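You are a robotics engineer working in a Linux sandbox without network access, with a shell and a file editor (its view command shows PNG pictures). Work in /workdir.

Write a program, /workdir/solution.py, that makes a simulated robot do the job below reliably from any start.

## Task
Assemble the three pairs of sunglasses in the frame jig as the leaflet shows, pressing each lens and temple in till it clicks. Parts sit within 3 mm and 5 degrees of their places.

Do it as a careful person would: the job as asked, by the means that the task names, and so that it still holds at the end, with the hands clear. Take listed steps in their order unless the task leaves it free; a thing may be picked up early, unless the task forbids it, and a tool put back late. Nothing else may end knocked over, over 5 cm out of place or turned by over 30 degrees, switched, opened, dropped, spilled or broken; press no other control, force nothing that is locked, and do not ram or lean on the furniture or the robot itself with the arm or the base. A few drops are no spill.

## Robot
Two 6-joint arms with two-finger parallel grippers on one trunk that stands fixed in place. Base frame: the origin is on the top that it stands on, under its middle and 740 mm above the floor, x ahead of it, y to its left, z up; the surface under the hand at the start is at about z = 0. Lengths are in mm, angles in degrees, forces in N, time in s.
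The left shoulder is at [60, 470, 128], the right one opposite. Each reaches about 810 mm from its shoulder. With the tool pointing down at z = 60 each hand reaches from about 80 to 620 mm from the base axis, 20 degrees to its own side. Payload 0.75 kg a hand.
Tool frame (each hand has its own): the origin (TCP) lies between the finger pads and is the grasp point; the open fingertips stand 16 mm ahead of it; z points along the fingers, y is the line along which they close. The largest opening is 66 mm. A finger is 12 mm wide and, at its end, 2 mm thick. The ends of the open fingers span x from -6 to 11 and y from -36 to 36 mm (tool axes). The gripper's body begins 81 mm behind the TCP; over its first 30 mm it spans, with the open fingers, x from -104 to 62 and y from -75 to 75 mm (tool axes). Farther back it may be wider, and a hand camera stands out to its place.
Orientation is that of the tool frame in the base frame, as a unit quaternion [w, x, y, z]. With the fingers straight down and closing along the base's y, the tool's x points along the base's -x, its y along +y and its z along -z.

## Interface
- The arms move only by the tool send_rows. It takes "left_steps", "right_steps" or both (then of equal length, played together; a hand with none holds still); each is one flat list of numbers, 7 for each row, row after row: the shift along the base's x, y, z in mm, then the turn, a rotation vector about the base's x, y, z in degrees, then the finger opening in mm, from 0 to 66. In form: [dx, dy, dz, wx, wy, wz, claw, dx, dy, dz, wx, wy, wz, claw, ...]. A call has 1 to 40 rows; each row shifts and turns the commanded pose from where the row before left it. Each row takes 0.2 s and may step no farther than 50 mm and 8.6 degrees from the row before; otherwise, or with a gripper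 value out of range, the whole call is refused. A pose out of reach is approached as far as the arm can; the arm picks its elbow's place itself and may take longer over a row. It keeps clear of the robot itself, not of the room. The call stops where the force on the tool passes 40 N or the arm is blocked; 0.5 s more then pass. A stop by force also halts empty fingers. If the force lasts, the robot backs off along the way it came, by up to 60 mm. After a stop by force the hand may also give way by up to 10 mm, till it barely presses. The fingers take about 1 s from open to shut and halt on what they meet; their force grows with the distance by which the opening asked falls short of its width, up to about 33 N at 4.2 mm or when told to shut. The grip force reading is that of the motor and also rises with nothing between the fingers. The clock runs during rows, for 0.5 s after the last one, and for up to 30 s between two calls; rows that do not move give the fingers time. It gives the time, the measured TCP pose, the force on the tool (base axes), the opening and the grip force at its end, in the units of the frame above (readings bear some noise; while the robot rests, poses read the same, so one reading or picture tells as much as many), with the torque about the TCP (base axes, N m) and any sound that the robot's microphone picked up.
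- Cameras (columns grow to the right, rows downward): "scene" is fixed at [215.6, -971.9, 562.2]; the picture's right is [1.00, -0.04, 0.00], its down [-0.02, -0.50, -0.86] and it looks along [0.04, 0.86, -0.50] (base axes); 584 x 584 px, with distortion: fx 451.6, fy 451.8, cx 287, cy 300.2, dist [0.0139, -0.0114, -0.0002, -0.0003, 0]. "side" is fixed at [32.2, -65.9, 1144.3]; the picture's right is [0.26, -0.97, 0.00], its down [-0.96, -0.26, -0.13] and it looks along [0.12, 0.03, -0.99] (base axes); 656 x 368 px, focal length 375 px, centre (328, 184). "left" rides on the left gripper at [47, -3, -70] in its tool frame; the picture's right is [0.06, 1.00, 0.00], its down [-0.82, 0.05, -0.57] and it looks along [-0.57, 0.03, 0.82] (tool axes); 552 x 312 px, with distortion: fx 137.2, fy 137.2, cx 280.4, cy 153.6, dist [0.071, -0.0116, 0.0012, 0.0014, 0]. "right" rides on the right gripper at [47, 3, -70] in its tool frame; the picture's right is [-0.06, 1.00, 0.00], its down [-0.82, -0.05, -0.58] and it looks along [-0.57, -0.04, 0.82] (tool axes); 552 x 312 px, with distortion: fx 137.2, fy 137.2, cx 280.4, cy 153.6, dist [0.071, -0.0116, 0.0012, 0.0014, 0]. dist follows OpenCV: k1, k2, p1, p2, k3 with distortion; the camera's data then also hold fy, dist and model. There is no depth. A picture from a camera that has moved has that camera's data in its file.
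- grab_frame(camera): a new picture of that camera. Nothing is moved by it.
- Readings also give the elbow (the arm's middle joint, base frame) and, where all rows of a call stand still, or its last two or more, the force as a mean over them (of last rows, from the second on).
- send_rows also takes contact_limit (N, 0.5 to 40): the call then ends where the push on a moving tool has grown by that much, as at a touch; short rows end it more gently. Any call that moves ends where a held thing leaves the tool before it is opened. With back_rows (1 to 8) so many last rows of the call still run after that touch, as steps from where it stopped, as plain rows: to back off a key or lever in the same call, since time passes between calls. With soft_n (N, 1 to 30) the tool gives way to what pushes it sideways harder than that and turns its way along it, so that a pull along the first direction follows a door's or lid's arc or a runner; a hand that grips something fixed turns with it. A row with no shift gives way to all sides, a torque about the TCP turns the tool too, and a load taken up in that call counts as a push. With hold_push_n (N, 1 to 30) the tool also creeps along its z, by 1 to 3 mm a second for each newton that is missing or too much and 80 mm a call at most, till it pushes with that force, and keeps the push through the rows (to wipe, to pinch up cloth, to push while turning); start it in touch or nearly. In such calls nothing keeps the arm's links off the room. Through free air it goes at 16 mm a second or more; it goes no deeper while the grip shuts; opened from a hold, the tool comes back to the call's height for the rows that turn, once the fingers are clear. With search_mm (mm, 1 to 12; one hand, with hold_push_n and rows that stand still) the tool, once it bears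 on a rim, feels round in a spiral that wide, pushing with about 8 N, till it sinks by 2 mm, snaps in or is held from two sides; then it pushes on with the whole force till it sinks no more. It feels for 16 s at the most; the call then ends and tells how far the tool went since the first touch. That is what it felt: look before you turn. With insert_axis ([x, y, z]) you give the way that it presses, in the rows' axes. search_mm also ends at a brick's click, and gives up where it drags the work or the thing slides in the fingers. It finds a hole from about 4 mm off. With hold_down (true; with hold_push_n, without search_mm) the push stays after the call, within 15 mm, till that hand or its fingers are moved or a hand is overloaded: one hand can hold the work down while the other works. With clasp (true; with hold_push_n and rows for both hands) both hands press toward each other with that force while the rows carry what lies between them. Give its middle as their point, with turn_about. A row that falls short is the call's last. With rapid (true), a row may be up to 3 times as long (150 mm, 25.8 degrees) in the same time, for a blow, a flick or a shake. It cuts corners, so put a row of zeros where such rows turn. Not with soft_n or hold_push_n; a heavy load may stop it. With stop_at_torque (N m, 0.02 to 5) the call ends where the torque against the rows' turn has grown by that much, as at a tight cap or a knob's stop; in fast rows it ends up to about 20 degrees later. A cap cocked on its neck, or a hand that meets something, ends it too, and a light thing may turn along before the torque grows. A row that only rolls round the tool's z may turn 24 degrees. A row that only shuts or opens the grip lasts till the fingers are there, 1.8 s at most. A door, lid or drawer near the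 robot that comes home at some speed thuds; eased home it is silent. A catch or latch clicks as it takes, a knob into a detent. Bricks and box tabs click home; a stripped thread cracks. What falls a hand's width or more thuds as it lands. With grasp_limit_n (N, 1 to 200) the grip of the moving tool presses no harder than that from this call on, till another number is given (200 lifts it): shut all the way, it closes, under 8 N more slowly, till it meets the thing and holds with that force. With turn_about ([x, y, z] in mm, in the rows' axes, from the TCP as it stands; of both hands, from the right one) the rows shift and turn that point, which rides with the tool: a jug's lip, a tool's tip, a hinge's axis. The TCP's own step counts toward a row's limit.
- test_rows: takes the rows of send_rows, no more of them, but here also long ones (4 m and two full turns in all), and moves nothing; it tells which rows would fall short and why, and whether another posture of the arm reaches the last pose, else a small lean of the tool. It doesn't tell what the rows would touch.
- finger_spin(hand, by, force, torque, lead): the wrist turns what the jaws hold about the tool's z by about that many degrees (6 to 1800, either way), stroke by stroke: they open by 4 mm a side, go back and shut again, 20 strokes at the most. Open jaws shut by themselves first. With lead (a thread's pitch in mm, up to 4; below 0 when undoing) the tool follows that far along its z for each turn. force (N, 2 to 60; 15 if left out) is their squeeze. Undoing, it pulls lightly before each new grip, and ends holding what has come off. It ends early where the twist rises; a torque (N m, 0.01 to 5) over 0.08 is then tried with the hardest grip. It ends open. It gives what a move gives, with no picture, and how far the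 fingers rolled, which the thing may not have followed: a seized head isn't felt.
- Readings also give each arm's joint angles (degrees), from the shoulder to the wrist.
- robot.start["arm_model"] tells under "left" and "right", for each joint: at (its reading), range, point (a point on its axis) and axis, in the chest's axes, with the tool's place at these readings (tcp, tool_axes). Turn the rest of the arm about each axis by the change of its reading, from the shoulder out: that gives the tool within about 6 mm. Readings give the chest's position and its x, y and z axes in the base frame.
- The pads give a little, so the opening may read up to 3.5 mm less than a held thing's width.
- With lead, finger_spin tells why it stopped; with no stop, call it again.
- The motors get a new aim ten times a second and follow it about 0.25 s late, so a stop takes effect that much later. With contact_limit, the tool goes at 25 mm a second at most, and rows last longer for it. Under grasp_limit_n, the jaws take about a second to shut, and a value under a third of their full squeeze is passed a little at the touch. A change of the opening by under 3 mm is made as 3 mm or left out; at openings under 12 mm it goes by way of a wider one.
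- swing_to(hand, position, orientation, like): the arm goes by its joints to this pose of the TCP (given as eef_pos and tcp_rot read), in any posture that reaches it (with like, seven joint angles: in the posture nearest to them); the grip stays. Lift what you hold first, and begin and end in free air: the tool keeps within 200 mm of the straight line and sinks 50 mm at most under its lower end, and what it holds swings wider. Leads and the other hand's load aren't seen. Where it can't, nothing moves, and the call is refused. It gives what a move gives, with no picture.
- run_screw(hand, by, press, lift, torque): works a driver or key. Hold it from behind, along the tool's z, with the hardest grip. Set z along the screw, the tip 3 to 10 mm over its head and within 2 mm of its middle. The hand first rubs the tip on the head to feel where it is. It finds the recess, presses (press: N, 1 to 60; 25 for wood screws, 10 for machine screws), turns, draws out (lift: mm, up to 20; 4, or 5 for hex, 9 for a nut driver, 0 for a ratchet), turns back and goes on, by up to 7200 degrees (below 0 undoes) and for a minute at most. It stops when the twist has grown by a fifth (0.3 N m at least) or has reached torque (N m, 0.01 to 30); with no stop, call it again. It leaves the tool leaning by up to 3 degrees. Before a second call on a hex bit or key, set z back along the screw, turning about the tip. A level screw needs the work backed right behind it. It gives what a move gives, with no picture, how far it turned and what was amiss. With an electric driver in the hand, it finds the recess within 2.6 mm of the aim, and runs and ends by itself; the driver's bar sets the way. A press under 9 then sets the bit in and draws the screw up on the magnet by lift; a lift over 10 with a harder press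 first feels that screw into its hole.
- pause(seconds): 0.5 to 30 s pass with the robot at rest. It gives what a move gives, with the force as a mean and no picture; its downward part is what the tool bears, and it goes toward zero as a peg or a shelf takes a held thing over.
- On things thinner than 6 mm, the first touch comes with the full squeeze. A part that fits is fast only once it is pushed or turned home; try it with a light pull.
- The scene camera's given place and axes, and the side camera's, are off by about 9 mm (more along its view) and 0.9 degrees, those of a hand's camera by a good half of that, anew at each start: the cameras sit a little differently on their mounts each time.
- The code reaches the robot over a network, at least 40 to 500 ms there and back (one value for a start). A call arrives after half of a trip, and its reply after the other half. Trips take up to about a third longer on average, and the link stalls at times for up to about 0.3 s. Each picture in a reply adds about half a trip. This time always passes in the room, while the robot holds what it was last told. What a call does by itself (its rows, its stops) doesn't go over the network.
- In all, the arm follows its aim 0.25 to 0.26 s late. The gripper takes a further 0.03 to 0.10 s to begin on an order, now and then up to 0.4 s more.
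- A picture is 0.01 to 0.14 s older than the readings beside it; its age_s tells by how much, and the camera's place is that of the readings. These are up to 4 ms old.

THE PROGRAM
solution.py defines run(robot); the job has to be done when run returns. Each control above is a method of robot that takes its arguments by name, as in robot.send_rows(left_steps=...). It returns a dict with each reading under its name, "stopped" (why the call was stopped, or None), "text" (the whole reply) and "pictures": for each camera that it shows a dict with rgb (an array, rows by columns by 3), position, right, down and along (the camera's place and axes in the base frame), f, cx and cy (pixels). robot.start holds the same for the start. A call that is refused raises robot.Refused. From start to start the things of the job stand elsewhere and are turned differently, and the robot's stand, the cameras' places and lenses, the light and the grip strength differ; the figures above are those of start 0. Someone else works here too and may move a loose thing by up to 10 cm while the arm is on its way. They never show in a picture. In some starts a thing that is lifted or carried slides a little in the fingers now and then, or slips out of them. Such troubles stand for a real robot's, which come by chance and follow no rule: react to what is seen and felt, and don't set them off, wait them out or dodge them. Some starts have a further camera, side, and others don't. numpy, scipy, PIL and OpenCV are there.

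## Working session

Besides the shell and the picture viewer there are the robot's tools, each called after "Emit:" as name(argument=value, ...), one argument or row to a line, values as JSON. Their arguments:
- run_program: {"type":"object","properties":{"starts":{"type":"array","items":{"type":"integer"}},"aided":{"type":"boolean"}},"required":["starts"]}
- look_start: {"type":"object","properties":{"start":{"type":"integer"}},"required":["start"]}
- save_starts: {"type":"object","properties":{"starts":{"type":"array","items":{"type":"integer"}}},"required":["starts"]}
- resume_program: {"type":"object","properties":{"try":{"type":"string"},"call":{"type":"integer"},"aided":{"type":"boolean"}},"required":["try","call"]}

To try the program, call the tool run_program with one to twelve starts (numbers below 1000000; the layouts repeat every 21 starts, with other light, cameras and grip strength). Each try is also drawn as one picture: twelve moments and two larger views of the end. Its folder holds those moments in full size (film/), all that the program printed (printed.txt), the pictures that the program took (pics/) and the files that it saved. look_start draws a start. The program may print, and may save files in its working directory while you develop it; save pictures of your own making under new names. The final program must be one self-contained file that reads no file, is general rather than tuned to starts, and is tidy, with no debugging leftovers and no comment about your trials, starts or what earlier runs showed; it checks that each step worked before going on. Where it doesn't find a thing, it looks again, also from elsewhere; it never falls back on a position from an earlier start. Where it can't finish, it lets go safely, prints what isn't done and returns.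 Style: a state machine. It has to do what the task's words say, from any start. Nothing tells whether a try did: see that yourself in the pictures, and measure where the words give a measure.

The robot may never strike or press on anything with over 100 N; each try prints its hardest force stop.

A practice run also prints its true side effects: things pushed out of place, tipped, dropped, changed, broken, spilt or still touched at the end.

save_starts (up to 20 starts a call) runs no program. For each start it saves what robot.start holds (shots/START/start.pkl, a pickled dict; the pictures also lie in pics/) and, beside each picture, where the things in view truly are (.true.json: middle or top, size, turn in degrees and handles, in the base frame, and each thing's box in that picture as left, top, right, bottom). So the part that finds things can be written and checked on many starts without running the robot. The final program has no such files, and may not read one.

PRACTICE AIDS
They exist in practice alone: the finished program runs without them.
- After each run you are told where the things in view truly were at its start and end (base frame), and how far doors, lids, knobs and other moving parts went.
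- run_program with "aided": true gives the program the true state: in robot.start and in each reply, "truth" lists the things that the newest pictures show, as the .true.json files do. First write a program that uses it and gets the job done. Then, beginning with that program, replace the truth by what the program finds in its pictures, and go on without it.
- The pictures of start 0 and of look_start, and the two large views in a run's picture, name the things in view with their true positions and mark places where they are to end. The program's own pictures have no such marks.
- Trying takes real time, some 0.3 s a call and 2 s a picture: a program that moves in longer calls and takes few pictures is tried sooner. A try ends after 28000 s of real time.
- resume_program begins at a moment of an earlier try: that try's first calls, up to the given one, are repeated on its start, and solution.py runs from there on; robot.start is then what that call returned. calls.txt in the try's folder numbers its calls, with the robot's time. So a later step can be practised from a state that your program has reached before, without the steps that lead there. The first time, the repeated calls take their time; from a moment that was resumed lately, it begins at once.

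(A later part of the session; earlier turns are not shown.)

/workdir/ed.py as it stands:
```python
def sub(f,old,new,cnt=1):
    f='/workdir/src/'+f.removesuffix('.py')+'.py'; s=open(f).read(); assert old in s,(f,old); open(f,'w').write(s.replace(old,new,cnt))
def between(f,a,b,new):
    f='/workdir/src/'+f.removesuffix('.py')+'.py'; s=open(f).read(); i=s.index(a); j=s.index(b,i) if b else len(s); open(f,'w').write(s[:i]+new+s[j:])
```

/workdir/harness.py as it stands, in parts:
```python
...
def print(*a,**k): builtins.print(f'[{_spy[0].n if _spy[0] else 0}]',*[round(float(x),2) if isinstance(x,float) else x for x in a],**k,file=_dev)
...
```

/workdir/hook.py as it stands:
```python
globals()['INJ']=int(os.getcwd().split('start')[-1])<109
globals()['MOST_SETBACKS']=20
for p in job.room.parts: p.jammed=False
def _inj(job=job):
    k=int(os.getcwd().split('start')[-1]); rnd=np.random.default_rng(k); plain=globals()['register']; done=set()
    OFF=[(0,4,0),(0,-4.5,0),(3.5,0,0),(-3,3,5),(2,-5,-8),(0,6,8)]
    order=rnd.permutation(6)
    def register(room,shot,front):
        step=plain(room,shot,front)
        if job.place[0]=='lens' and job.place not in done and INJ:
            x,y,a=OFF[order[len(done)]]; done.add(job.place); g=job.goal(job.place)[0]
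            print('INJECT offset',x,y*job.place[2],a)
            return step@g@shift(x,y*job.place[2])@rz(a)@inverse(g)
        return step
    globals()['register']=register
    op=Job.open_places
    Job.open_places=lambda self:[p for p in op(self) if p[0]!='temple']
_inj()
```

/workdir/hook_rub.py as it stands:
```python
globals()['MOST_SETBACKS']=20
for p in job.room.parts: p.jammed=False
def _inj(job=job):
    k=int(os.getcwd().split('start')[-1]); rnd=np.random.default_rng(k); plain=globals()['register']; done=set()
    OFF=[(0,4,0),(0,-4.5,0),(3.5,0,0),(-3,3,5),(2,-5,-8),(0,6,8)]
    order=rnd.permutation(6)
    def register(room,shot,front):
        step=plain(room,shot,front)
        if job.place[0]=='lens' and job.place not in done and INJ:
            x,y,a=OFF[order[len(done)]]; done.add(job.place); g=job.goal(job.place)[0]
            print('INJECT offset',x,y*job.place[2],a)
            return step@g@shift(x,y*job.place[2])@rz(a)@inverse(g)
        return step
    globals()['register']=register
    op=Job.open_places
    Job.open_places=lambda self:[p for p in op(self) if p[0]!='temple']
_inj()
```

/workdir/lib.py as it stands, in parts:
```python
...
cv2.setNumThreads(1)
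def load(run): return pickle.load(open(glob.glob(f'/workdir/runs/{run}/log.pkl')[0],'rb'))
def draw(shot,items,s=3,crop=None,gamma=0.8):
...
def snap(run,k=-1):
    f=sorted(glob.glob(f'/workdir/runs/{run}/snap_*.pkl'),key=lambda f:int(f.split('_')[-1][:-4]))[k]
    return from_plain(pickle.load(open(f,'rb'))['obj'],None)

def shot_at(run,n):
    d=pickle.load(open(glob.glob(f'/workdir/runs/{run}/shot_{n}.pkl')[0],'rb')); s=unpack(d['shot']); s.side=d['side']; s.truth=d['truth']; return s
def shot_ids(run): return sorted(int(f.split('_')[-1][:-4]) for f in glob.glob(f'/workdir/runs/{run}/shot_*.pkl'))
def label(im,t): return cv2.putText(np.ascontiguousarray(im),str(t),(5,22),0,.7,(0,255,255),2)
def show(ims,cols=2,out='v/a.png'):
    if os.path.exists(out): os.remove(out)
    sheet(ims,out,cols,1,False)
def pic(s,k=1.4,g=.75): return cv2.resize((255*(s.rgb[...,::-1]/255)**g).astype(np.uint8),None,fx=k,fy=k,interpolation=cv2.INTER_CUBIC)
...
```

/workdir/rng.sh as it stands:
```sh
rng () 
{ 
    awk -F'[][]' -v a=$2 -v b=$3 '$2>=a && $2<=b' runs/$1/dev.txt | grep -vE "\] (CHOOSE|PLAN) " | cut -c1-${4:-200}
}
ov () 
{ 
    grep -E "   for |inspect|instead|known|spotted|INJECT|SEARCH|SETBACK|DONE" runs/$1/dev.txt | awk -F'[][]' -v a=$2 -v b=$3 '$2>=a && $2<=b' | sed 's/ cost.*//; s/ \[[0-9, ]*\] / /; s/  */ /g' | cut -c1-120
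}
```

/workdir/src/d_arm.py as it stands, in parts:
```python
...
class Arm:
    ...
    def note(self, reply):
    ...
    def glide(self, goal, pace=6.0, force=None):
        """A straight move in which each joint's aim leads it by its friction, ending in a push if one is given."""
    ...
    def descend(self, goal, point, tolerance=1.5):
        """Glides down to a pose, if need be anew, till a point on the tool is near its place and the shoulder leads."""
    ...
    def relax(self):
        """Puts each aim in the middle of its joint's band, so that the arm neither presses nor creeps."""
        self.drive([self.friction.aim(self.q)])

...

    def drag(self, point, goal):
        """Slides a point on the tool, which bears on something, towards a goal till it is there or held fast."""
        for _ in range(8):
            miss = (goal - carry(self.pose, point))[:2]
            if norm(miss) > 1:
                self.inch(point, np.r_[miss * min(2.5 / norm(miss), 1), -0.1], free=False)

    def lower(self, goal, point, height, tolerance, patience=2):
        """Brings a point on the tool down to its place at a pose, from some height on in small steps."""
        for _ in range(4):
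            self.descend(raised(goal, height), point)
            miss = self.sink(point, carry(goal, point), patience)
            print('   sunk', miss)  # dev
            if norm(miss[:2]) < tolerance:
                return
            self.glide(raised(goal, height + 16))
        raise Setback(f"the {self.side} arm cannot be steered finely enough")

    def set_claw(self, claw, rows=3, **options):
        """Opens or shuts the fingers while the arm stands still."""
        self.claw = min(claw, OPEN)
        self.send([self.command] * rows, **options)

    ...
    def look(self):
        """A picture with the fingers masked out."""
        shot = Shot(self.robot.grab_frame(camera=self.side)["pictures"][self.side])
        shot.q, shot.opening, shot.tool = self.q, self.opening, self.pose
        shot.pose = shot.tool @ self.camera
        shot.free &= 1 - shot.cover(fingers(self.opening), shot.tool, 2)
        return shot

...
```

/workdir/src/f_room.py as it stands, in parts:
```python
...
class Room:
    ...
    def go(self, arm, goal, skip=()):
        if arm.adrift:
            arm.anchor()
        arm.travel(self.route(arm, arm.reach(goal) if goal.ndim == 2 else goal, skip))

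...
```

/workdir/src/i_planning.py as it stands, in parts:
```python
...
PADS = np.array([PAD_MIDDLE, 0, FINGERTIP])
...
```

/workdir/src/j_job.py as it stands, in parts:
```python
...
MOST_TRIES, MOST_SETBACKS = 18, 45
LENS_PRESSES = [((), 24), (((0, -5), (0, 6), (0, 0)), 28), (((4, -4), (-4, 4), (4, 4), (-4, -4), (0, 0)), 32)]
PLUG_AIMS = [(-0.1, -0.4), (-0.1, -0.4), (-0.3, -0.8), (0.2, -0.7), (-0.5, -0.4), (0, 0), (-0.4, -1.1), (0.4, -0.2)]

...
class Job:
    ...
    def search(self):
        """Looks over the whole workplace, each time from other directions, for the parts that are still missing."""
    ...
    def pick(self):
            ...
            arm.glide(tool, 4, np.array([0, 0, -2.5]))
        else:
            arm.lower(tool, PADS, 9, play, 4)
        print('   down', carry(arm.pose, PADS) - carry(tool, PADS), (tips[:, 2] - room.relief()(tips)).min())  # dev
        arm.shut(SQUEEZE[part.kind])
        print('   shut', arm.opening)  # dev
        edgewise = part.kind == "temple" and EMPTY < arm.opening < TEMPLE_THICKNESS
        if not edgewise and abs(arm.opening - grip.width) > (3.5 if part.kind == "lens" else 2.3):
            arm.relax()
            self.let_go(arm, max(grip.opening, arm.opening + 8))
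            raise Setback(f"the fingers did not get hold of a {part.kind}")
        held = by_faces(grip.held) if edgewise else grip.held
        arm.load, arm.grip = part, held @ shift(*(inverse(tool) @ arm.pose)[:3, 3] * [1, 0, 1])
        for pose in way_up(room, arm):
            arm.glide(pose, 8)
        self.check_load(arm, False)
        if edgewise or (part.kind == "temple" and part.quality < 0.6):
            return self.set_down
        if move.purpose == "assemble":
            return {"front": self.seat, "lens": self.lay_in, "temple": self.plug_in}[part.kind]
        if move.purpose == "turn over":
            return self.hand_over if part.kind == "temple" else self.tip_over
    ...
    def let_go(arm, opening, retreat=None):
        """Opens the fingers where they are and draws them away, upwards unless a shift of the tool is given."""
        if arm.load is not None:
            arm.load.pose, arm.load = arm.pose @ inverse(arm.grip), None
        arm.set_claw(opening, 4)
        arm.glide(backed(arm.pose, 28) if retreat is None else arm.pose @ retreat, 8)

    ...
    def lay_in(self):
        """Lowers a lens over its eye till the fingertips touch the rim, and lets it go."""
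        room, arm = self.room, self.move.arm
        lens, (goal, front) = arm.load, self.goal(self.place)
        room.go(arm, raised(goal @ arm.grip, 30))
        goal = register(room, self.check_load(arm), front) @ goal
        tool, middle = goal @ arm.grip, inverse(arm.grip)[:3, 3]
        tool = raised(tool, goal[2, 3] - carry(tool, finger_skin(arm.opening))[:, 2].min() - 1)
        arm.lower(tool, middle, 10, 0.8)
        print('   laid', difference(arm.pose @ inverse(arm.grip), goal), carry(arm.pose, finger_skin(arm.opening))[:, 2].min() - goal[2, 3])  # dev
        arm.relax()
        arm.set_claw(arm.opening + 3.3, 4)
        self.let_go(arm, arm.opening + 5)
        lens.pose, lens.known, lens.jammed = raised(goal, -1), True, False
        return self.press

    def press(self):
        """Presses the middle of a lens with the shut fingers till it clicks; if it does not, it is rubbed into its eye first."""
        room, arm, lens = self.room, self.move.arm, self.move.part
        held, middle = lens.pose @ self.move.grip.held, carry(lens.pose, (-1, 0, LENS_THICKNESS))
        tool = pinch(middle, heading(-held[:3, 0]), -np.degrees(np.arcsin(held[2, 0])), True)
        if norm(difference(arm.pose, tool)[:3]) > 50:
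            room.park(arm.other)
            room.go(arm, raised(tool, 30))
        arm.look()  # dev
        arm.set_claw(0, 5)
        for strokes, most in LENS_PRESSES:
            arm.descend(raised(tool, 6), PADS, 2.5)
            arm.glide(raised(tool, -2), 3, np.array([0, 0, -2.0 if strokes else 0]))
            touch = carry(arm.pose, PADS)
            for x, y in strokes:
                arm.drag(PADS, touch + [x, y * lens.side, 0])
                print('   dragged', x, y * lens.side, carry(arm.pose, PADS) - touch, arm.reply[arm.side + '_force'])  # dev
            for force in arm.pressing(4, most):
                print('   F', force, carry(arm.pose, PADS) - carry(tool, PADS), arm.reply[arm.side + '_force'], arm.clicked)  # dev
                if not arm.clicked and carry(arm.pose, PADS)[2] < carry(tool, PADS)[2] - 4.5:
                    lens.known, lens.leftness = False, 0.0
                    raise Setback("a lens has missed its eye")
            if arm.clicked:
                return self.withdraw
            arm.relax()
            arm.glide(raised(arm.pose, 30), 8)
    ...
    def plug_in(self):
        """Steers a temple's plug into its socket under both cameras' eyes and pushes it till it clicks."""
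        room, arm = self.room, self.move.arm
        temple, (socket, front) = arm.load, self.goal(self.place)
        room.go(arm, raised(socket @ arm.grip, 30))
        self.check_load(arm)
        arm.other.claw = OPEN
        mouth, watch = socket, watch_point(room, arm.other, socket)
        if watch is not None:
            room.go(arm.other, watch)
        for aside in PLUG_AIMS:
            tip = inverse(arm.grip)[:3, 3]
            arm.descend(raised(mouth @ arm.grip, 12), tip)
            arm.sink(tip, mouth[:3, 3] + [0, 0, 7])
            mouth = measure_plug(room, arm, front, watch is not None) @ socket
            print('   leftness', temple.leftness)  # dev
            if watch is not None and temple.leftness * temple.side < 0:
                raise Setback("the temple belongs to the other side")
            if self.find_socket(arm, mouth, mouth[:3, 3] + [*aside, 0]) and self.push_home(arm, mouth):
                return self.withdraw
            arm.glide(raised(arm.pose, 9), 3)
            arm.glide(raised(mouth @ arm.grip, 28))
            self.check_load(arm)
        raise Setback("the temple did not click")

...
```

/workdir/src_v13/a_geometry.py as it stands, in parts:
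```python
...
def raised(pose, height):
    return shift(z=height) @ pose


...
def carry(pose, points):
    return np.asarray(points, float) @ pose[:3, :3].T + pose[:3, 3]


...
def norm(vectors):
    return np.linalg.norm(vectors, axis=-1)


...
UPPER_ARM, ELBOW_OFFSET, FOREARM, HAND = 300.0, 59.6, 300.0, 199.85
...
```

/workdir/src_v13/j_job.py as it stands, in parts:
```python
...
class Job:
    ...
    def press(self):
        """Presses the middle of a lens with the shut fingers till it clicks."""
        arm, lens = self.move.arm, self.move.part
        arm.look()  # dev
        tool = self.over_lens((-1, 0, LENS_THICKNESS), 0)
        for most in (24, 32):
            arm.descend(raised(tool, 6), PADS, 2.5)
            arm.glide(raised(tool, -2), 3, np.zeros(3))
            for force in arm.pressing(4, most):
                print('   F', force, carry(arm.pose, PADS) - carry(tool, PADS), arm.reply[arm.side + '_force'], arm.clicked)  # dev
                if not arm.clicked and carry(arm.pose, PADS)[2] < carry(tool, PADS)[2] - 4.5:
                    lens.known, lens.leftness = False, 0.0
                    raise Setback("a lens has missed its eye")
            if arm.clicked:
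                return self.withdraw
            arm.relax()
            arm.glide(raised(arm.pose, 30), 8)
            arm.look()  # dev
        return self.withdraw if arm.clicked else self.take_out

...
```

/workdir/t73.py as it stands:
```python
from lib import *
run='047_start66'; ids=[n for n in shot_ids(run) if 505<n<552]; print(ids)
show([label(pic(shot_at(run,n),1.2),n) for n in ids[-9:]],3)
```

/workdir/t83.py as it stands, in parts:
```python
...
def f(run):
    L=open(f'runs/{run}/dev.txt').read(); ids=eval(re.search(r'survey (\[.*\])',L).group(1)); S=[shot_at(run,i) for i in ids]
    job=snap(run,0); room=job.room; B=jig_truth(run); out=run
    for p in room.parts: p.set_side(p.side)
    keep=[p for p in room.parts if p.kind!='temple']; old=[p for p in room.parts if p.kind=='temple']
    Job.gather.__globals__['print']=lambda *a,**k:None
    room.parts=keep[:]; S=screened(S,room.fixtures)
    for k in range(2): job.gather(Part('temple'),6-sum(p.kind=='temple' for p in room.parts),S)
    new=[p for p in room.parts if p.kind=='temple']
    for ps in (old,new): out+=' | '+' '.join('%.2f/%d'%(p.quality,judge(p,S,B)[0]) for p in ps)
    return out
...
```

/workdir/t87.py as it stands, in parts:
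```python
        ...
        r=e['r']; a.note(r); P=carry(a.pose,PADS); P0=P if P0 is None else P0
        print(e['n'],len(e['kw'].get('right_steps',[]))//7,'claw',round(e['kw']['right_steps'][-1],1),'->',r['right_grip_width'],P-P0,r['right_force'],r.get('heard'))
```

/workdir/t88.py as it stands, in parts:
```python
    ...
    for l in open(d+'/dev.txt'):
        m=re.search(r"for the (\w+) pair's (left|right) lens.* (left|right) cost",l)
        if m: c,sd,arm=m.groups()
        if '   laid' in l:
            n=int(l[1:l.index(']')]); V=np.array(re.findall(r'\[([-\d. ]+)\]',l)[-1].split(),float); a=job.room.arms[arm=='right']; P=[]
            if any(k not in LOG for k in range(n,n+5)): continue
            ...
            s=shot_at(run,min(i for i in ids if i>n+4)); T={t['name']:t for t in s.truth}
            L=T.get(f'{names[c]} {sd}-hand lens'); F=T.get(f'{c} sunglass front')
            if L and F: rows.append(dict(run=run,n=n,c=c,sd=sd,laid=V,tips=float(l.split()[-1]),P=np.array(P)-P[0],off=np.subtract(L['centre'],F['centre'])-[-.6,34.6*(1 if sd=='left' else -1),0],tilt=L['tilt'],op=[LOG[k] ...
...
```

```bash
cd /workdir && grep -A30 -m1 "NoneType" runs/056_start112/dev.txt | sed -n 15,32p | cut -c1-160; head -3 runs/056_start112/dev.txt | cut -c1-200; grep -c . runs/056_start112/calls.txt; head -12 runs/056_start112/calls.txt; sed -n 75,139p src/a_geometry.py
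```

```text
  File "solution.py", line 683, in note
    slopes = jacobian(self.shoulder, q)
  File "solution.py", line 127, in jacobian
    pose = forward(shoulder, q)
  File "solution.py", line 105, in forward
    return links(shoulder, q)[2]
           ~~~~~^^^^^^^^^^^^^
  File "solution.py", line 99, in links
    elbow = frame(position=shoulder) @ rz(q[0]) @ ry(q[1]) @ shift(ELBOW_OFFSET, 0, UPPER_ARM)
                                          ~^^^
TypeError: 'NoneType' object is not subscriptable

[1] RECOVER t 1.4 cpu 0.46
[1] PREPARE t 1.4 cpu 0.46
[2] SETBACK 'NoneType' object is not subscriptable Traceback (most recent call last):
  File "solution.py", line 1814, in run
    state = state()
[0] PREPARE t 0.0 cpu 0.45
[1] SETBACK 'NoneType' object is not subscriptable Traceback (most recent call last):
  File "solution.py", line 1814, in run
583
1 1.4 s swing_to
2 2.3 s swing_to
3 3.1 s swing_to
4 4.1 s swing_to
5 5.0 s swing_to
6 5.9 s swing_to
7 6.8 s swing_to
8 7.7 s swing_to
9 8.6 s swing_to
10 10.1 s send_rows
11 11.0 s swing_to
12 11.9 s swing_to

def unit(vectors):
    return vectors / np.maximum(norm(vectors)[..., None], 1e-9)


def box(xs, ys, zs):
    return np.array(list(itertools.product(xs, ys, zs)), float)


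def information(*spreads):
    return np.diag(1 / np.square(np.array(spreads, float)))


# ---------------------------------------------------------------- arm kinematics

UPPER_ARM, ELBOW_OFFSET, FOREARM, HAND = 300.0, 59.6, 300.0, 199.85
JOINT_LOW = np.array([-170, -98, 34, -165, 12, -168.0])
JOINT_HIGH = np.array([170, 66, 170, 165, 121, 168.0])
DOWN = ry(180)
FLANGE = ry(90)


def links(shoulder, q):
    """Frames at the elbow, the wrist and the tool."""
    elbow = frame(position=shoulder) @ rz(q[0]) @ ry(q[1]) @ shift(ELBOW_OFFSET, 0, UPPER_ARM)
    wrist = elbow @ ry(q[2] - 90) @ shift(FOREARM) @ rx(q[3]) @ ry(q[4]) @ rx(q[5])
    return elbow, wrist, wrist @ shift(HAND) @ FLANGE


def forward(shoulder, q):
    return links(shoulder, q)[2]


def backward(shoulder, pose):
    """Joint angles for a tool pose, elbow up and wrist bent down; None out of reach."""
    wrist = pose[:3, 3] - HAND * pose[:3, 2] - shoulder
    upper, span = np.hypot(UPPER_ARM, ELBOW_OFFSET), norm(wrist)
    if not 20 < span < upper + FOREARM:
        return None
    crank = np.degrees(np.arctan2(ELBOW_OFFSET, UPPER_ARM))
    at_shoulder = np.degrees(np.arccos((upper**2 + span**2 - FOREARM**2) / (2 * upper * span)))
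    at_elbow = np.degrees(np.arccos((upper**2 + FOREARM**2 - span**2) / (2 * upper * FOREARM)))
    q1 = heading(wrist)
    q2 = heading([wrist[2], norm(wrist[:2])]) - at_shoulder - crank
    q3 = 180 - at_elbow + crank
    m = (rz(q1) @ ry(q2 + q3 - 90))[:3, :3].T @ pose[:3, :3] @ FLANGE[:3, :3].T
    q5 = np.degrees(np.arccos(np.clip(m[0, 0], -1, 1)))
    return np.array([q1, q2, q3, heading([-m[2, 0], m[1, 0]]), q5, heading([m[0, 2], m[0, 1]])])


def jacobian(shoulder, q):
    """Shift (mm) and turn (degrees) of the tool for a degree of each joint."""
    pose = forward(shoulder, q)
    return np.array([difference(forward(shoulder, q + 0.001 * step), pose) for step in np.eye(6)]).T / 0.001


def between(start, goal, count):
    """Poses evenly spaced on the straight way, the goal included."""
    step = difference(goal, start)
    return [nudged(start, step * k / count) for k in range(1, count + 1)]


def steps_needed(start, goal, length, angle):
    step = difference(goal, start)
    return int(np.ceil(max(norm(step[:3]) / length, norm(step[3:]) / angle, 1e-6)))
```

```bash
cd /workdir && cat > t89.py <<'E'
from lib import *
import sys,re
names={'red':'grey','brown':'orange','black':'green'}
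for d in sorted(g for a in sys.argv[1:] for g in glob.glob('runs/'+a)):
    run=d.split('/')[1]; ids=shot_ids(run); lines=open(d+'/dev.txt').read().split('\n'); c=None; start=None; out=''
    def off(n):
        s=shot_at(run,n); T={t['name']:t for t in s.truth}; L=T.get(f'{names[c]} {sd}-hand lens'); F=T.get(f'{c} sunglass front')
        return ' <%.0f %.0f %.0f y%.0f t%.0f>'%(*(np.subtract(L['centre'],F['centre'])-[-.6,34.6*(1 if sd=='left' else -1),0]),L['yaw']-F['yaw'],L['tilt']) if L and F else ' <?>'
    for l in lines:
        if not l.startswith('['): continue
        n=int(l[1:l.index(']')])
        m=re.search(r"for the (\w+) pair's (left|right) lens",l)
        if m: c,sd=m.groups()
        if 'INJECT' in l: inj=l.split('offset')[-1]
        if '] PRESS' in l: start=n; out=f'{run[9:]} {n} {c} {sd}'; seen=n
        if start:
            for i in ids:
                if seen<i<=n: out+=off(i)
            seen=n
            if 'dragged' in l: out+=' d(%.0f %.0f)'%tuple(np.array(re.findall(r'\[([-\d. ]+)\]',l)[1].split(),float)[:2])
            if 'WITHDRAW' in l or 'SETBACK' in l:
                if out.count('<')>1 or 't0>' not in out: print(out,'OK' if 'WITH' in l else 'FAIL')
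                start=None
E
python t89.py '056_start10[5-8]' | cut -c1-250; python - <<'E'
import pickle
L=pickle.load(open('/workdir/runs/056_start112/log.pkl','rb'))
for e in L[:3]+L[8:11]: print(e['n'],e['kw'].get('hand'),e['kw'].get('position'),{k:v for k,v in e['r'].items() if 'joint a' in k or 'eef' in k})
E
```

```text
105 334 red left <1 -5 2 y-7 t1> <-1 -3 0 y-3 t8> d(1 -5) d(-1 6) d(3 4) <-0 -4 0 y0 t10> d(1 -1) d(-4 3) d(3 3) d(5 3) d(5 4) <-1 -4 0 y0 t10> FAIL
105 567 brown left <-0 -4 0 y2 t10> <-1 -6 0 y-1 t10> d(1 -3) d(-1 6) d(3 3) <-1 -8 0 y-2 t11> d(-0 -0) d(-4 4) d(4 4) d(6 6) d(12 11) <-0 -4 0 y0 t10> FAIL
105 815 black left <-0 2 0 y-4 t11> OK
105 863 red right <-0 -7 1 y7 t16> <-0 -6 1 y6 t17> d(-1 5) d(5 5) d(8 8) <-0 -6 1 y6 t16> d(1 4) d(8 10) d(16 17) d(15 28) d(21 33) FAIL
105 1061 black right <-2 -3 1 y5 t12> OK
106 306 red left <-0 3 0 y2 t8> OK
106 365 brown left <-0 3 0 y0 t11> <-0 3 0 y0 t11> d(2 1) d(3 1) d(2 1) <-0 3 -1 y0 t8> d(3 -4) d(-0 2) d(3 3) d(5 7) d(9 13) <-0 3 -1 y0 t8> FAIL
106 643 black left <-0 -5 0 y-1 t8> <-0 -4 0 y-1 t8> d(1 2) d(1 6) d(2 6) OK
106 831 brown right <1 4 0 y-10 t11> <1 3 0 y-10 t11> d(1 5) d(8 10) d(10 15) <8 13 2 y-7 t0> d(3 4) d(4 5) d(5 6) d(2 9) d(3 9) <12 22 2 y-7 t0> FAIL
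106 1021 black right <3 -0 0 y-1 t6> <3 -0 -1 y-2 t12> FAIL
107 293 red left <-2 3 0 y7 t10> <-2 3 0 y9 t11> d(-0 -3) d(-0 2) d(2 2) <8 2 0 y-31 t15> d(1 -3) d(-2 3) d(1 4) d(3 5) d(6 7) FAIL
107 589 black left <-1 8 2 y6 t17> <-0 8 2 y3 t17> d(1 -3) d(-0 6) d(2 7) <2 9 2 y-3 t18> d(2 -2) d(-4 4) d(1 4) d(3 9) d(4 11) <3 11 2 y-8 t19> FAIL
107 837 red right <4 -0 -1 y-2 t13> <5 -0 -1 y-3 t13> d(1 4) d(1 4) d(3 5) <4 1 -1 y-2 t13> d(2 3) d(2 3) d(2 3) d(2 4) d(2 4) <4 1 -1 y-2 t13> FAIL
107 1047 red right <1 -3 0 y185 t169> <2 -2 0 y184 t169> d(2 1) d(-1 -6) d(1 -7) <3 -2 -1 y191 t170> d(-0 1) d(-2 -5) d(2 -7) d(6 -11) d(8 -13) <3 -2 -1 y197 t170> FAIL
107 1193 brown right <-1 4 0 y-1 t9> <-0 3 0 y1 t8> d(-0 4) d(3 1) d(2 3) <-0 2 0 y1 t5> d(1 0) d(2 3) d(10 6) d(5 13) d(7 16) <-0 2 0 y-1 t5> FAIL
107 1438 black right <1 5 0 y-13 t12> <1 4 0 y-12 t10> d(0 4) d(2 4) d(2 3) OK
107 1850 red left <51 2 -7 y-26 t26> <52 3 -7 y-26 t26> d(0 -5) d(2 8) d(8 10) <52 3 -7 y-26 t26> d(3 -3) d(-3 4) d(3 5) d(8 7) d(14 13) <52 3 -7 y-26 t26> FAIL
108 293 red left <-0 -5 0 y-2 t8> <-0 -4 0 y-1 t8> d(0 -3) d(-1 3) d(-1 3) <-1 -3 0 y0 t10> FAIL
108 351 red left <-0 -5 0 y5 t11> <-0 -7 0 y0 t11> d(0 -4) d(10 -3) d(11 -8) <-1 -5 0 y-2 t10> d(4 -3) d(4 -1) d(4 6) d(4 6) d(2 2) <-0 -3 0 y3 t10> FAIL
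108 554 brown left <5 0 -1 y0 t13> OK
108 690 red right <-0 -7 2 y4 t17> <-0 -7 1 y3 t17> d(6 12) d(10 13) d(12 15) <-0 -2 -1 y1 t8> d(4 4) d(10 11) d(15 15) d(15 18) d(15 23) <-1 -3 -1 y0 t8> FAIL
108 908 brown right <-0 4 0 y-1 t9> <-0 3 0 y0 t8> d(2 8) d(5 14) d(8 18) <3 14 2 y-3 t1> d(3 4) d(4 5) d(4 6) d(-0 10) d(1 11) <5 25 2 y-7 t0> FAIL
108 1082 black right <-2 -3 1 y6 t12> OK
1 left [351.7933434516459, 28.48661235574597, 225.72845937606328] {'left_eef_pos': [353.3, 25.9, 203.5], 'left_joint angles': [56.5, 51.6, 0.0, 11.6, 0.0, 119.0, 56.4], 'right_eef_pos': [337.0, -331.7, 318.6], 'right_joint angles': [26.5, -6.8, 0.0, 80.3, 0.0, 107.0, 26.4]}
2 left [351.7933434516459, 28.48661235574597, 225.72845937606328] {'left_eef_pos': [353.3, 26.0, 203.5], 'left_joint angles': [56.5, 51.6, 0.0, 11.7, 0.0, 119.0, 56.4], 'right_eef_pos': [337.1, -331.8, 318.6], 'right_joint angles': [26.5, -6.8, 0.0, 80.3, 0.0, 107.0, 26.4]}
3 left [351.7933434516459, 28.48661235574597, 225.72845937606328] {'left_eef_pos': [353.2, 26.0, 203.6], 'left_joint angles': [56.5, 51.5, 0.0, 11.7, 0.0, 119.0, 56.4], 'right_eef_pos': [337.1, -331.8, 318.6], 'right_joint angles': [26.5, -6.8, 0.0, 80.4, 0.0, 107.0, 26.4]}
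9 right [335.56103478751686, -332.6262445805878, 324.7670994417641] {'left_eef_pos': [353.2, 26.3, 204.1], 'left_joint angles': [56.5, 51.4, 0.0, 11.8, 0.0, 118.9, 56.4], 'right_eef_pos': [337.2, -331.8, 318.6], 'right_joint angles': [26.5, -6.9, 0.0, 80.4, 0.0, 106.9, 26.4]}
10 None None {'left_eef_pos': [353.2, 26.3, 204.3], 'left_joint angles': [56.5, 51.4, 0.0, 11.9, 0.0, 118.9, 56.4], 'right_eef_pos': [300.1, -420.8, 252.0], 'right_joint angles': [11.5, -21.4, 0.0, 107.0, 0.1, 94.4, 11.4]}
11 right [300.16331324464556, -420.7667636775489, 256.1354058730291] {'left_eef_pos': [353.2, 26.3, 204.5], 'left_joint angles': [56.5, 51.4, 0.0, 11.9, 0.0, 118.9, 56.4], 'right_eef_pos': [300.1, -420.5, 251.7], 'right_joint angles': [11.5, -21.4, 0.0, 107.1, 0.1, 94.3, 11.4]}
```

```bash
cd /workdir && . ./rng.sh; rng 056_start114 585 612 150; cat > t85.py <<'E'
from lib import *
ims=[]
run='056_start114'; ids=[i for i in shot_ids(run) if 585<i<=615]; print(ids)
for n in ids:
    s=shot_at(run,n); im=pic(s,3); h,w=im.shape[:2]
    T={t['name']:t for t in s.truth}; print(n,[(k,T[k]['centre'],T[k]['yaw'],T[k]['tilt']) for k in T if k in('green right-hand lens','black sunglass front')])
    ims.append(label(im[h//2-330:h//2+170,w//2-260:w//2+260],f'{run} {n}'))
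show(ims,4)
E
python t85.py
```

```text
[585]    sunk [-1.25 -1.05  1.74]
[585]    down [ 1.25  1.05 -1.74] 16.67
[586]    shut 34.9
[588]    in hand 588 0.91 0.84 48 34.9 [ 0.12 -0.56 -2.33 -0.01  3.23  0.59]
[588] LAY_IN t 1091.3 cpu 51.89
[590]    in hand 590 1.0 1.0 18 34.9 [-0.46 -0.13  0.28  0.27  0.89 -0.12]
[590]    front 590 0.95 88 [-0.08 -0.45 -0.44  0.01  0.01  0.06]
[591]    descend [-1.73 -1.96 -0.02] [ 0.05 -0.13 -0.03] 0.76
[593]    descend [-1.56  0.98  0.14] [ 0.56 -0.14 -0.05] 1.2
[595]    descend [ 1.47  0.43 -1.54] [ 0.3  -0.23 -0.14] 0.49
[597]    descend [0.24 0.69 2.85] [ 0.23 -0.05 -0.12] 0.87
[602]    sunk [ 0.09  0.85 -1.56]
[604]    descend [-0.45 -0.06 -0.23] [ 0.01 -0.13 -0.23] 0.94
[610]    sunk [ 0.41  0.64 -1.72]
[610]    laid [-0.41 -0.64  3.54 -0.34  0.25  0.23] 0.67
[588, 590, 615]
588 [('black sunglass front', [275.0, 19.0, 18.0], -90.0, 0), ('green right-hand lens', [433.0, -217.0, 56.0], -91.0, 0)]
590 [('black sunglass front', [275.0, 19.0, 18.0], -90.0, 0), ('green right-hand lens', [276.0, -12.0, 46.0], -90.0, 1)]
615 [('black sunglass front', [276.0, 20.0, 18.0], -90.0, 0), ('green right-hand lens', [273.0, -10.0, 18.0], -81.0, 8)]
```

View /workdir/v/a.png

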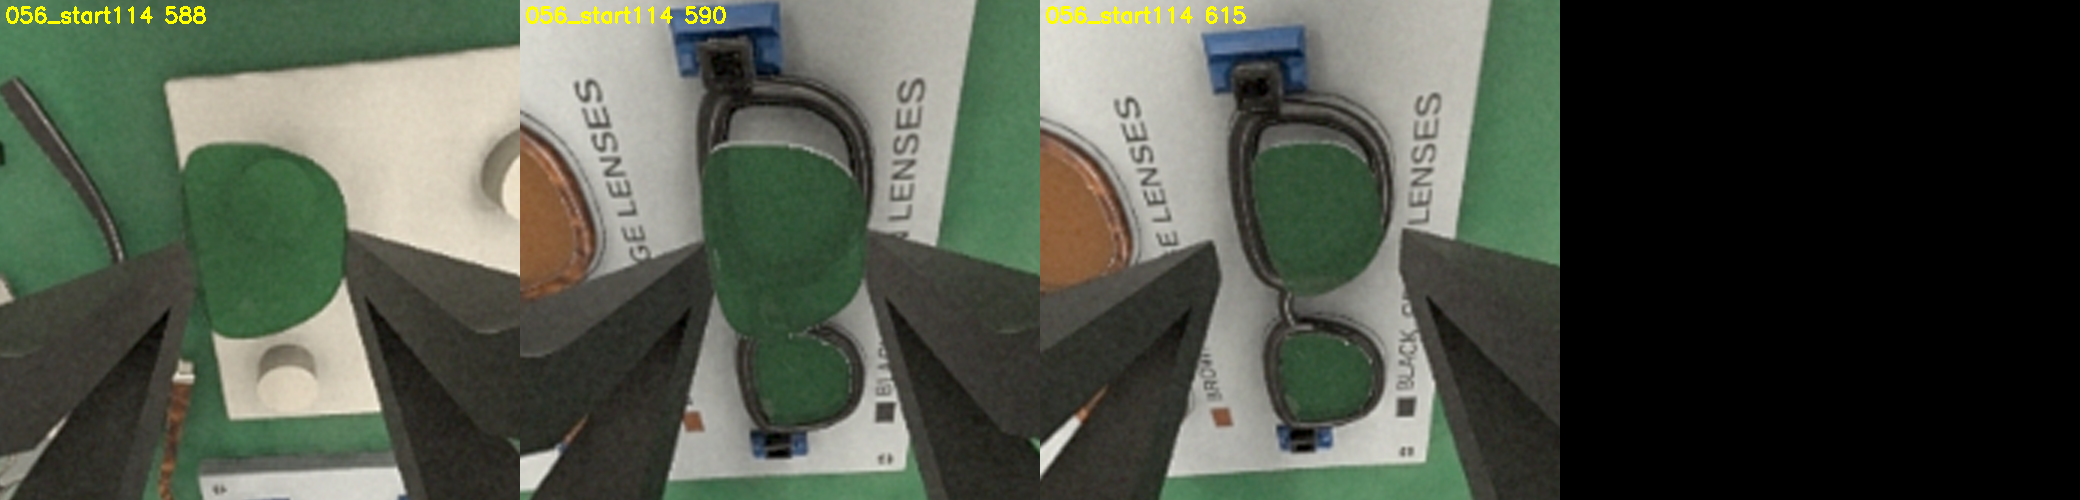

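```bash
cd /workdir && cat > t90.py <<'E'
from lib import *
import sys,re
rows=[]
names={'red':'grey','brown':'orange','black':'green'}
for d in sorted(g for a in sys.argv[1:] for g in glob.glob('runs/'+a)):
    run=d.split('/')[1]
    if not os.path.exists(d+'/log.pkl'): continue
    LOG={e['n']:e for e in load(run)}; ids=shot_ids(run); job=snap(run); c=None; inj=np.zeros(3)
    for l in open(d+'/dev.txt'):
        m=re.search(r"for the (\w+) pair's (left|right) lens.* (left|right) cost.*\[([-\d. ]+)\] \[([-\d. ]+)\]",l)
        if m: c,sd,arm=m.groups()[:3]; hands=[]; inj=np.zeros(3); tz=abs(float(m.group(5).split()[1]))
        if '   in hand' in l and c: hands.append(l.split('in hand')[1].strip()); hv=int(l.split()[3])
        if '   down' in l: down=l.split('down')[1].split(']')[0]
        if '   laid' in l:
            n=int(l[1:l.index(']')]); V=np.array(re.findall(r'\[([-\d. ]+)\]',l)[-1].split(),float); a=job.room.arms[arm=='right']
            h=shot_at(run,hv); a.note(LOG[n]['r']); move=carry(a.pose,PADS)-carry(h.tool,PADS)
            T={t['name']:t for t in h.truth}; L=T.get(f'{names[c]} {sd}-hand lens'); F=T.get(f'{c} sunglass front')
            s=shot_at(run,min(i for i in ids if i>n+3)); T2={t['name']:t for t in s.truth}; L2=T2.get(f'{names[c]} {sd}-hand lens')
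            if L and F and L2:
                eye=np.add(F['centre'],[-.6,34.6*(1 if sd=='left' else -1),0])
                true=np.array(L['centre'])+move-eye-[0,0,1.0]
                rows.append(dict(run=run,n=n,c=c,sd=sd,tz=tz,err=true-V[:3],laid=V,off=L2['centre']-eye,tilt=L2['tilt'],hands=hands,down=down,ltilt=L['tilt'],yaw=L['yaw']-F['yaw']))
for key in sorted({(r['sd'],round(r['tz'],1)) for r in rows}):
    v=[r for r in rows if (r['sd'],round(r['tz'],1))==key]; print(key,len(v),np.mean([r['err'] for r in v],0),np.std([r['err'] for r in v],0))
for r in rows:
    if norm(r['err'][:2])>1.9 or abs(r['err'][2])>2.2 or r['tilt']>2 and '05'+'6_start10' not in r['run']: print(r['run'][:3],r['run'][9:],r['n'],r['c'],r['sd'],r['tz'],'err',r['err'].round(1),'laid',r['laid'][:3].round(1),'off',r['off'].round(1),r['tilt'],'|',r['ltilt'],r['yaw'],r['down'])
E
python t90.py '056_*' | cut -c1-200
```

```text
('left', 0.0) 3 [-0.31  0.16 -0.4 ] [0.54 4.22 0.46]
('left', 0.2) 10 [-0.19  1.91 -0.76] [0.52 2.35 0.8 ]
('left', 0.4) 10 [ 0.33  0.62 -0.82] [1.15 2.43 0.65]
('left', 0.6) 10 [ 4.97 -0.01 -4.39] [15.31  2.68 11.03]
('right', 0.0) 25 [-0.03  0.33 -0.91] [1.58 2.02 0.86]
('right', 0.2) 6 [-0.12 -1.48 -1.7 ] [1.28 2.78 0.94]
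('right', 0.4) 4 [-0.76 -2.97  0.62] [0.41 2.78 0.94]
056 105 330 red left 0.56 err [ 2.  -4.7 -0. ] laid [-0.6  0.5  1.8] off [ 0.6 -4.6  2. ] 1 | 0 1.0  [ 1.03 -0.57 -0.47
056 105 563 brown left 0.41 err [-0.3 -4.8  0. ] laid [0.1 0.2 2.3] off [-0.4 -3.6  0. ] 10 | 1 0.0  [ 0.27 -0.63 -0.17
056 105 811 black left 0.21 err [0.6 5.  0.3] laid [0.5 0.3 2.1] off [0.6 3.4 0. ] 11 | 0 -1.0  [-0.6  -0.21 -1.04
056 105 859 red right 0.41 err [-0.9 -7.5  0.8] laid [0.1 0.1 1.1] off [-0.4 -7.4  1. ] 16 | 0 -1.0  [ 0.82  0.39 -0.96
056 105 1019 brown right 0.0 err [ 2.3 -0.4 -1.3] laid [ 0.4 -0.1  3.3] off [ 0.6 -0.4 -1. ] 0 | 1 -1.0  [ 0.14 -0.39 -0.16
056 105 1057 black right 0.0 err [-3.6 -3.1 -2.7] laid [0.2 0.3 4.2] off [-1.4 -2.4  1. ] 12 | 5 0.0  [0.2  0.06 0.05
056 106 302 red left 0.41 err [-0.5  4.2 -0.7] laid [0.2 0.1 0.6] off [-0.4  3.4  0. ] 8 | 0 2.0  [ 1.34 -0.02  0.49
056 106 361 brown left 0.0 err [-0.6  5.8 -0.3] laid [0.2 0.5 0.3] off [-0.4  4.4  0. ] 11 | 1 0.0  [-0.37 -0.33 -0.06
056 106 639 black left 0.0 err [ 0.4 -4.4 -1. ] laid [-0.1  0.5  2.2] off [ 0.6 -3.6  0. ] 8 | 0 -1.0  [-0.41  0.03  0.3 
056 106 827 brown right 0.0 err [ 2.3  4.4 -0.1] laid [0.1 0.  2.3] off [1.6 4.6 0. ] 11 | 1 0.0  [-0.43 -0.42 -0.56
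056 106 1017 black right 0.0 err [ 4.2 -0.7 -0.9] laid [-0.2 -0.6  5. ] off [ 3.6 -0.4  0. ] 6 | 1 0.0  [ 1.24  0.42 -2.21
056 107 289 red left 0.56 err [-3.6  3.6 -2.5] laid [0.5 0.2 1.6] off [-1.4  3.4  0. ] 10 | 0 3.0  [0.37 0.51 0.2 
056 107 548 brown left 0.41 err [ 0.   4.6 -2.5] laid [0.5 0.2 3.6] off [ 0.6  1.4 -1. ] 0 | 1 4.0  [-0.98 -1.04 -1.57
056 107 585 black left 0.21 err [-0.3  6.9 -0.2] laid [0.1 0.1 2.6] off [-0.4  8.4  2. ] 17 | 1 -1.0  [-0.42 -0.41 -0.1 
056 107 833 red right 0.21 err [ 2.7 -0.  -2.4] laid [0.7 0.3 1.5] off [ 3.6  0.6 -1. ] 13 | 0 -3.0  [1.14 0.14 0.33
056 107 1043 red right 0.41 err [-0.  -3.1  2.1] laid [ 0.1 -0.6 -1.6] off [-0.4 -3.4  0. ] 169 | 177 182.0  [-0.43 -0.33  0.27
056 107 1189 brown right 0.0 err [-0.6  4.7 -0.6] laid [0.  0.3 1.3] off [-0.4  4.6  0. ] 9 | 1 -1.0  [ 0.03 -0.54  0.32
056 107 1434 black right 0.0 err [ 2.   4.7 -1.8] laid [-0.1  0.2  2.3] off [1.6 3.6 0. ] 12 | 1 -1.0  [-0.44 -0.36 -0.41
056 107 1846 red left 0.56 err [ 50.7   2.6 -37.4] laid [0.2 0.7 0.6] off [50.6  3.4 -7. ] 26 | 26 -26.0  [0.01 0.09 1.57
056 108 289 red left 0.56 err [ 2.3 -4.8 -1.5] laid [-0.2  0.2  2.6] off [-0.4 -5.6  0. ] 8 | 1 3.0  [ 0.05 -0.77 -0.76
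056 108 510 red left 0.21 err [-0.5  1.3 -2.3] laid [ 0.4 -0.2  2.3] off [-0.4  0.4 -1. ] 0 | 3 2.0  [ 0.25  0.04 -1.63
056 108 550 brown left 0.41 err [ 3.7  0.6 -0.4] laid [-0.   0.6  1.5] off [ 4.6  0.4 -1. ] 13 | 1 0.0  [ 0.47  1.1  -0.2 
056 108 600 black left 0.21 err [-0.2  3.9 -1.2] laid [ 0.1 -0.1  0.8] off [ 0.6  1.4 -1. ] 0 | 0 2.0  [-0.2  -0.18  0.35
056 108 686 red right 0.21 err [-0.3 -7.7 -1.1] laid [ 0.1 -0.1  0.6] off [-0.4 -7.4  2. ] 17 | 0 -4.0  [-0.24 -0.29  1.84
056 108 904 brown right 0.0 err [-0.4  4.5 -1.3] laid [0.4 0.1 3.2] off [0.6 4.6 0. ] 9 | 2 0.0  [0.08 0.73 0.4 
056 108 1041 brown right 0.0 err [-0.9 -0.  -2.5] laid [0.2 0.2 5.4] off [ 0.6  1.6 -1. ] 0 | 2 -2.0  [-0.13 -0.24 -0.03
056 108 1078 black right 0.0 err [-2.9 -2.2 -1.3] laid [ 0.3 -0.1  2.1] off [-2.4 -2.4  1. ] 12 | 1 0.0  [-0.4   0.42  0.  
056 111 425 red right 0.21 err [-0.7 -0.8 -3.1] laid [0.2 0.5 4.6] off [-2.4  2.6  1. ] 14 | 1 -1.0  [ 0.84  1.   -1.33
056 112 297 red left 0.56 err [-0.4  2.1 -0.1] laid [0.4 0.1 0.7] off [ 0.6  0.4 -1. ] 0 | 1 1.0  [0.74 0.29 0.49
056 112 476 red right 0.21 err [-0.8 -0.  -2.3] laid [0.1 0.1 2.4] off [-0.4 -0.4 -1. ] 0 | 1 0.0  [-0.23  0.5  -0.61
056 113 471 brown right 0.0 err [-1.1 -1.5 -1.6] laid [-0.5  0.3  3.4] off [-2.4 -2.4  1. ] 13 | 1 0.0  [ 0.3   0.65 -1.  
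056 114 610 black right 0.0 err [ 0.8  0.8 -0.8] laid [-0.4 -0.6  3.5] off [-1.4  5.6  0. ] 8 | 1 0.0  [ 1.25  1.05 -1.74
```

```bash
cd /workdir && cat > t91.py <<'E'
from lib import *
import re
for run,n in [('047_start66',474),('047_start82',296),('052_start86',316),('056_start114',615)]:
    f=glob.glob(f'runs/{run}/log.pkl')
    if not f: print(run,'no log'); continue
    n0=max(int(l[1:l.index(']')]) for l in open(f'runs/{run}/dev.txt') if '   shut' in l and int(l[1:l.index(']')])<n)
    print(run,n0,[(e['r']['right_grip_width']) for e in load(run) if n0<=e['n']<n], [e['r'].get('heard') for e in load(run) if n0<=e['n']<n and e['r'].get('heard')])
E
python t91.py; . ./rng.sh; rng 047_start82 275 296 140; rng 052_start86 295 316 140
```

```text
047_start66 443 [35.0, 35.0, 34.7, 34.7, 34.7, 34.7, 34.7, 34.7, 34.7, 34.7, 34.7, 34.7, 34.7, 34.7, 34.7, 34.7, 34.7, 34.7, 34.7, 34.7, 34.7, 34.7, 34.7, 34.7, 34.7, 34.7, 34.7, 42.6, 42.8] []
047_start82 277 [34.9, 34.9, 34.9, 34.9, 34.9, 34.9, 34.9, 34.9, 34.9, 34.9, 34.9, 34.9, 34.9, 34.9, 34.9, 42.8, 42.8] []
052_start86 300 [34.6, 34.6, 34.6, 34.6, 34.6, 34.6, 34.6, 34.6, 34.6, 34.6, 34.6, 37.8, 42.7, 42.7] []
056_start114 586 [34.9, 34.9, 34.9, 34.9, 34.9, 34.9, 34.9, 34.9, 34.9, 34.9, 34.9, 34.9, 34.9, 34.9, 34.9, 34.9, 34.9, 34.9, 34.9, 34.9, 34.9, 34.9, 34.9, 34.9, 37.8, 42.8, 42.8] []
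[276]    sunk [-0.24 -0.79 -0.1 ]
[276]    down [0.24 0.79 0.1 ] 16.82
[277]    shut 34.9
[279]    in hand 279 0.89 0.88 46 34.9 [ 0.57  0.14  0.22  1.03 -0.42 -1.36]
[279] LAY_IN t 548.5 cpu 48.38
[281]    in hand 281 0.93 0.92 17 34.9 [-0.01 -0.04 -0.01  0.28  0.16 -0.43]
[281]    front 281 0.87 142 [-0.36  0.38 -0.35 -0.05 -0.1   0.12]
[282]    descend [ 1.81 -0.18  0.21] [-0.02  0.06 -0.25] 1.71
[284]    descend [ 0.16 -2.31  1.1 ] [ 0.04 -0.14 -0.08] 1.66
[286]    descend [1.95 0.94 0.96] [ 0.28 -0.09 -0.35] 0.27
[288]    descend [1.42 0.45 0.03] [ 0.12  0.01 -0.11] 0.78
[293]    sunk [-0.25  0.36 -1.98]
[293]    laid [ 0.25 -0.36  1.18  0.04 -0.1   0.22] 1.01
[295] PRESS t 574.9 cpu 48.63
[299]    sunk [ 0.1   0.03 -0.47]
[299]    down [-0.1  -0.03  0.47] 17.28
[300]    shut 34.6
[302]    in hand 302 1.0 0.94 37 34.6 [-1.18 -0.28  0.88 -0.44 -2.01 -1.98]
[302] LAY_IN t 536.2 cpu 59.62
[304]    in hand 304 1.0 0.97 31 34.6 [-0.33 -0.19  0.76 -0.5  -0.81 -2.19]
[304]    front 304 0.87 183 [-0.11 -0.22  0.03 -0.31 -0.14 -0.09]
[305]    descend [ 0.86 -0.18 -0.87] [ 0.04  0.19 -0.35] 1.34
[311]    sunk [-0.21 -0.37 -1.59]
[311]    laid [ 0.21  0.37  1.89 -0.09 -0.22  0.34] 0.66
[315] PRESS t 552.2 cpu 59.78
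```

```bash
cd /workdir && cat > e22.py <<'E'
from ed import *
s=open('src/d_arm.py').read(); a=s.index('    def drag(self'); b=s.index('    def lower(self'); open('src/d_arm.py','w').write(s[:a]+s[b:])
sub('j_job','''LENS_PRESSES = [((), 24), (((0, -5), (0, 6), (0, 0)), 28), (((4, -4), (-4, 4), (4, 4), (-4, -4), (0, 0)), 32)]\n''','')
sub('j_job','''till it clicks; if it does not, it is rubbed into its eye first."""''','''till it clicks."""''')
sub('j_job','''        for strokes, most in LENS_PRESSES:
            arm.descend(raised(tool, 6), PADS, 2.5)
            arm.glide(raised(tool, -2), 3, np.array([0, 0, -2.0 if strokes else 0]))
            touch = carry(arm.pose, PADS)
            for x, y in strokes:
                arm.drag(PADS, touch + [x, y * lens.side, 0])
                print('   dragged', x, y * lens.side, carry(arm.pose, PADS) - touch, arm.reply[arm.side + '_force'])  # dev
''','''        for most in (24, 32):
            arm.descend(raised(tool, 6), PADS, 2.5)
            arm.glide(raised(tool, -2), 3, np.zeros(3))
''')
sub('j_job','''"""Lowers a lens over its eye till the fingertips touch the rim, and lets it go."""''','''"""Lowers a lens over its eye till the fingertips are just clear of the rim, and lets it go."""''')
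sub('j_job','''[:, 2].min() - 1)
        arm.lower(tool, middle, 10, 0.8)''','''[:, 2].min() + 2.2)
        arm.lower(tool, middle, 8, 0.8)''')
sub('j_job','''        arm.relax()
        arm.set_claw(arm.opening + 3.3, 4)
        self.let_go(arm, arm.opening + 5)
''','''        arm.relax()
        arm.look()  # dev
        arm.set_claw(arm.opening + 3.3, 4)
        arm.look()  # dev
        self.let_go(arm, arm.opening + 5)
''')
sub('a_geometry','''    if not 20 < span < upper + FOREARM:
        return None
''','''    if not 20 < span < upper + FOREARM + 2:
        return None
    span = min(span, upper + FOREARM - 0.01)
''')
E
python e22.py && python mk.py && (echo "globals()['INJ']=False"; cat hook_rub.py) > hook.py
```

```text
(no output)
```

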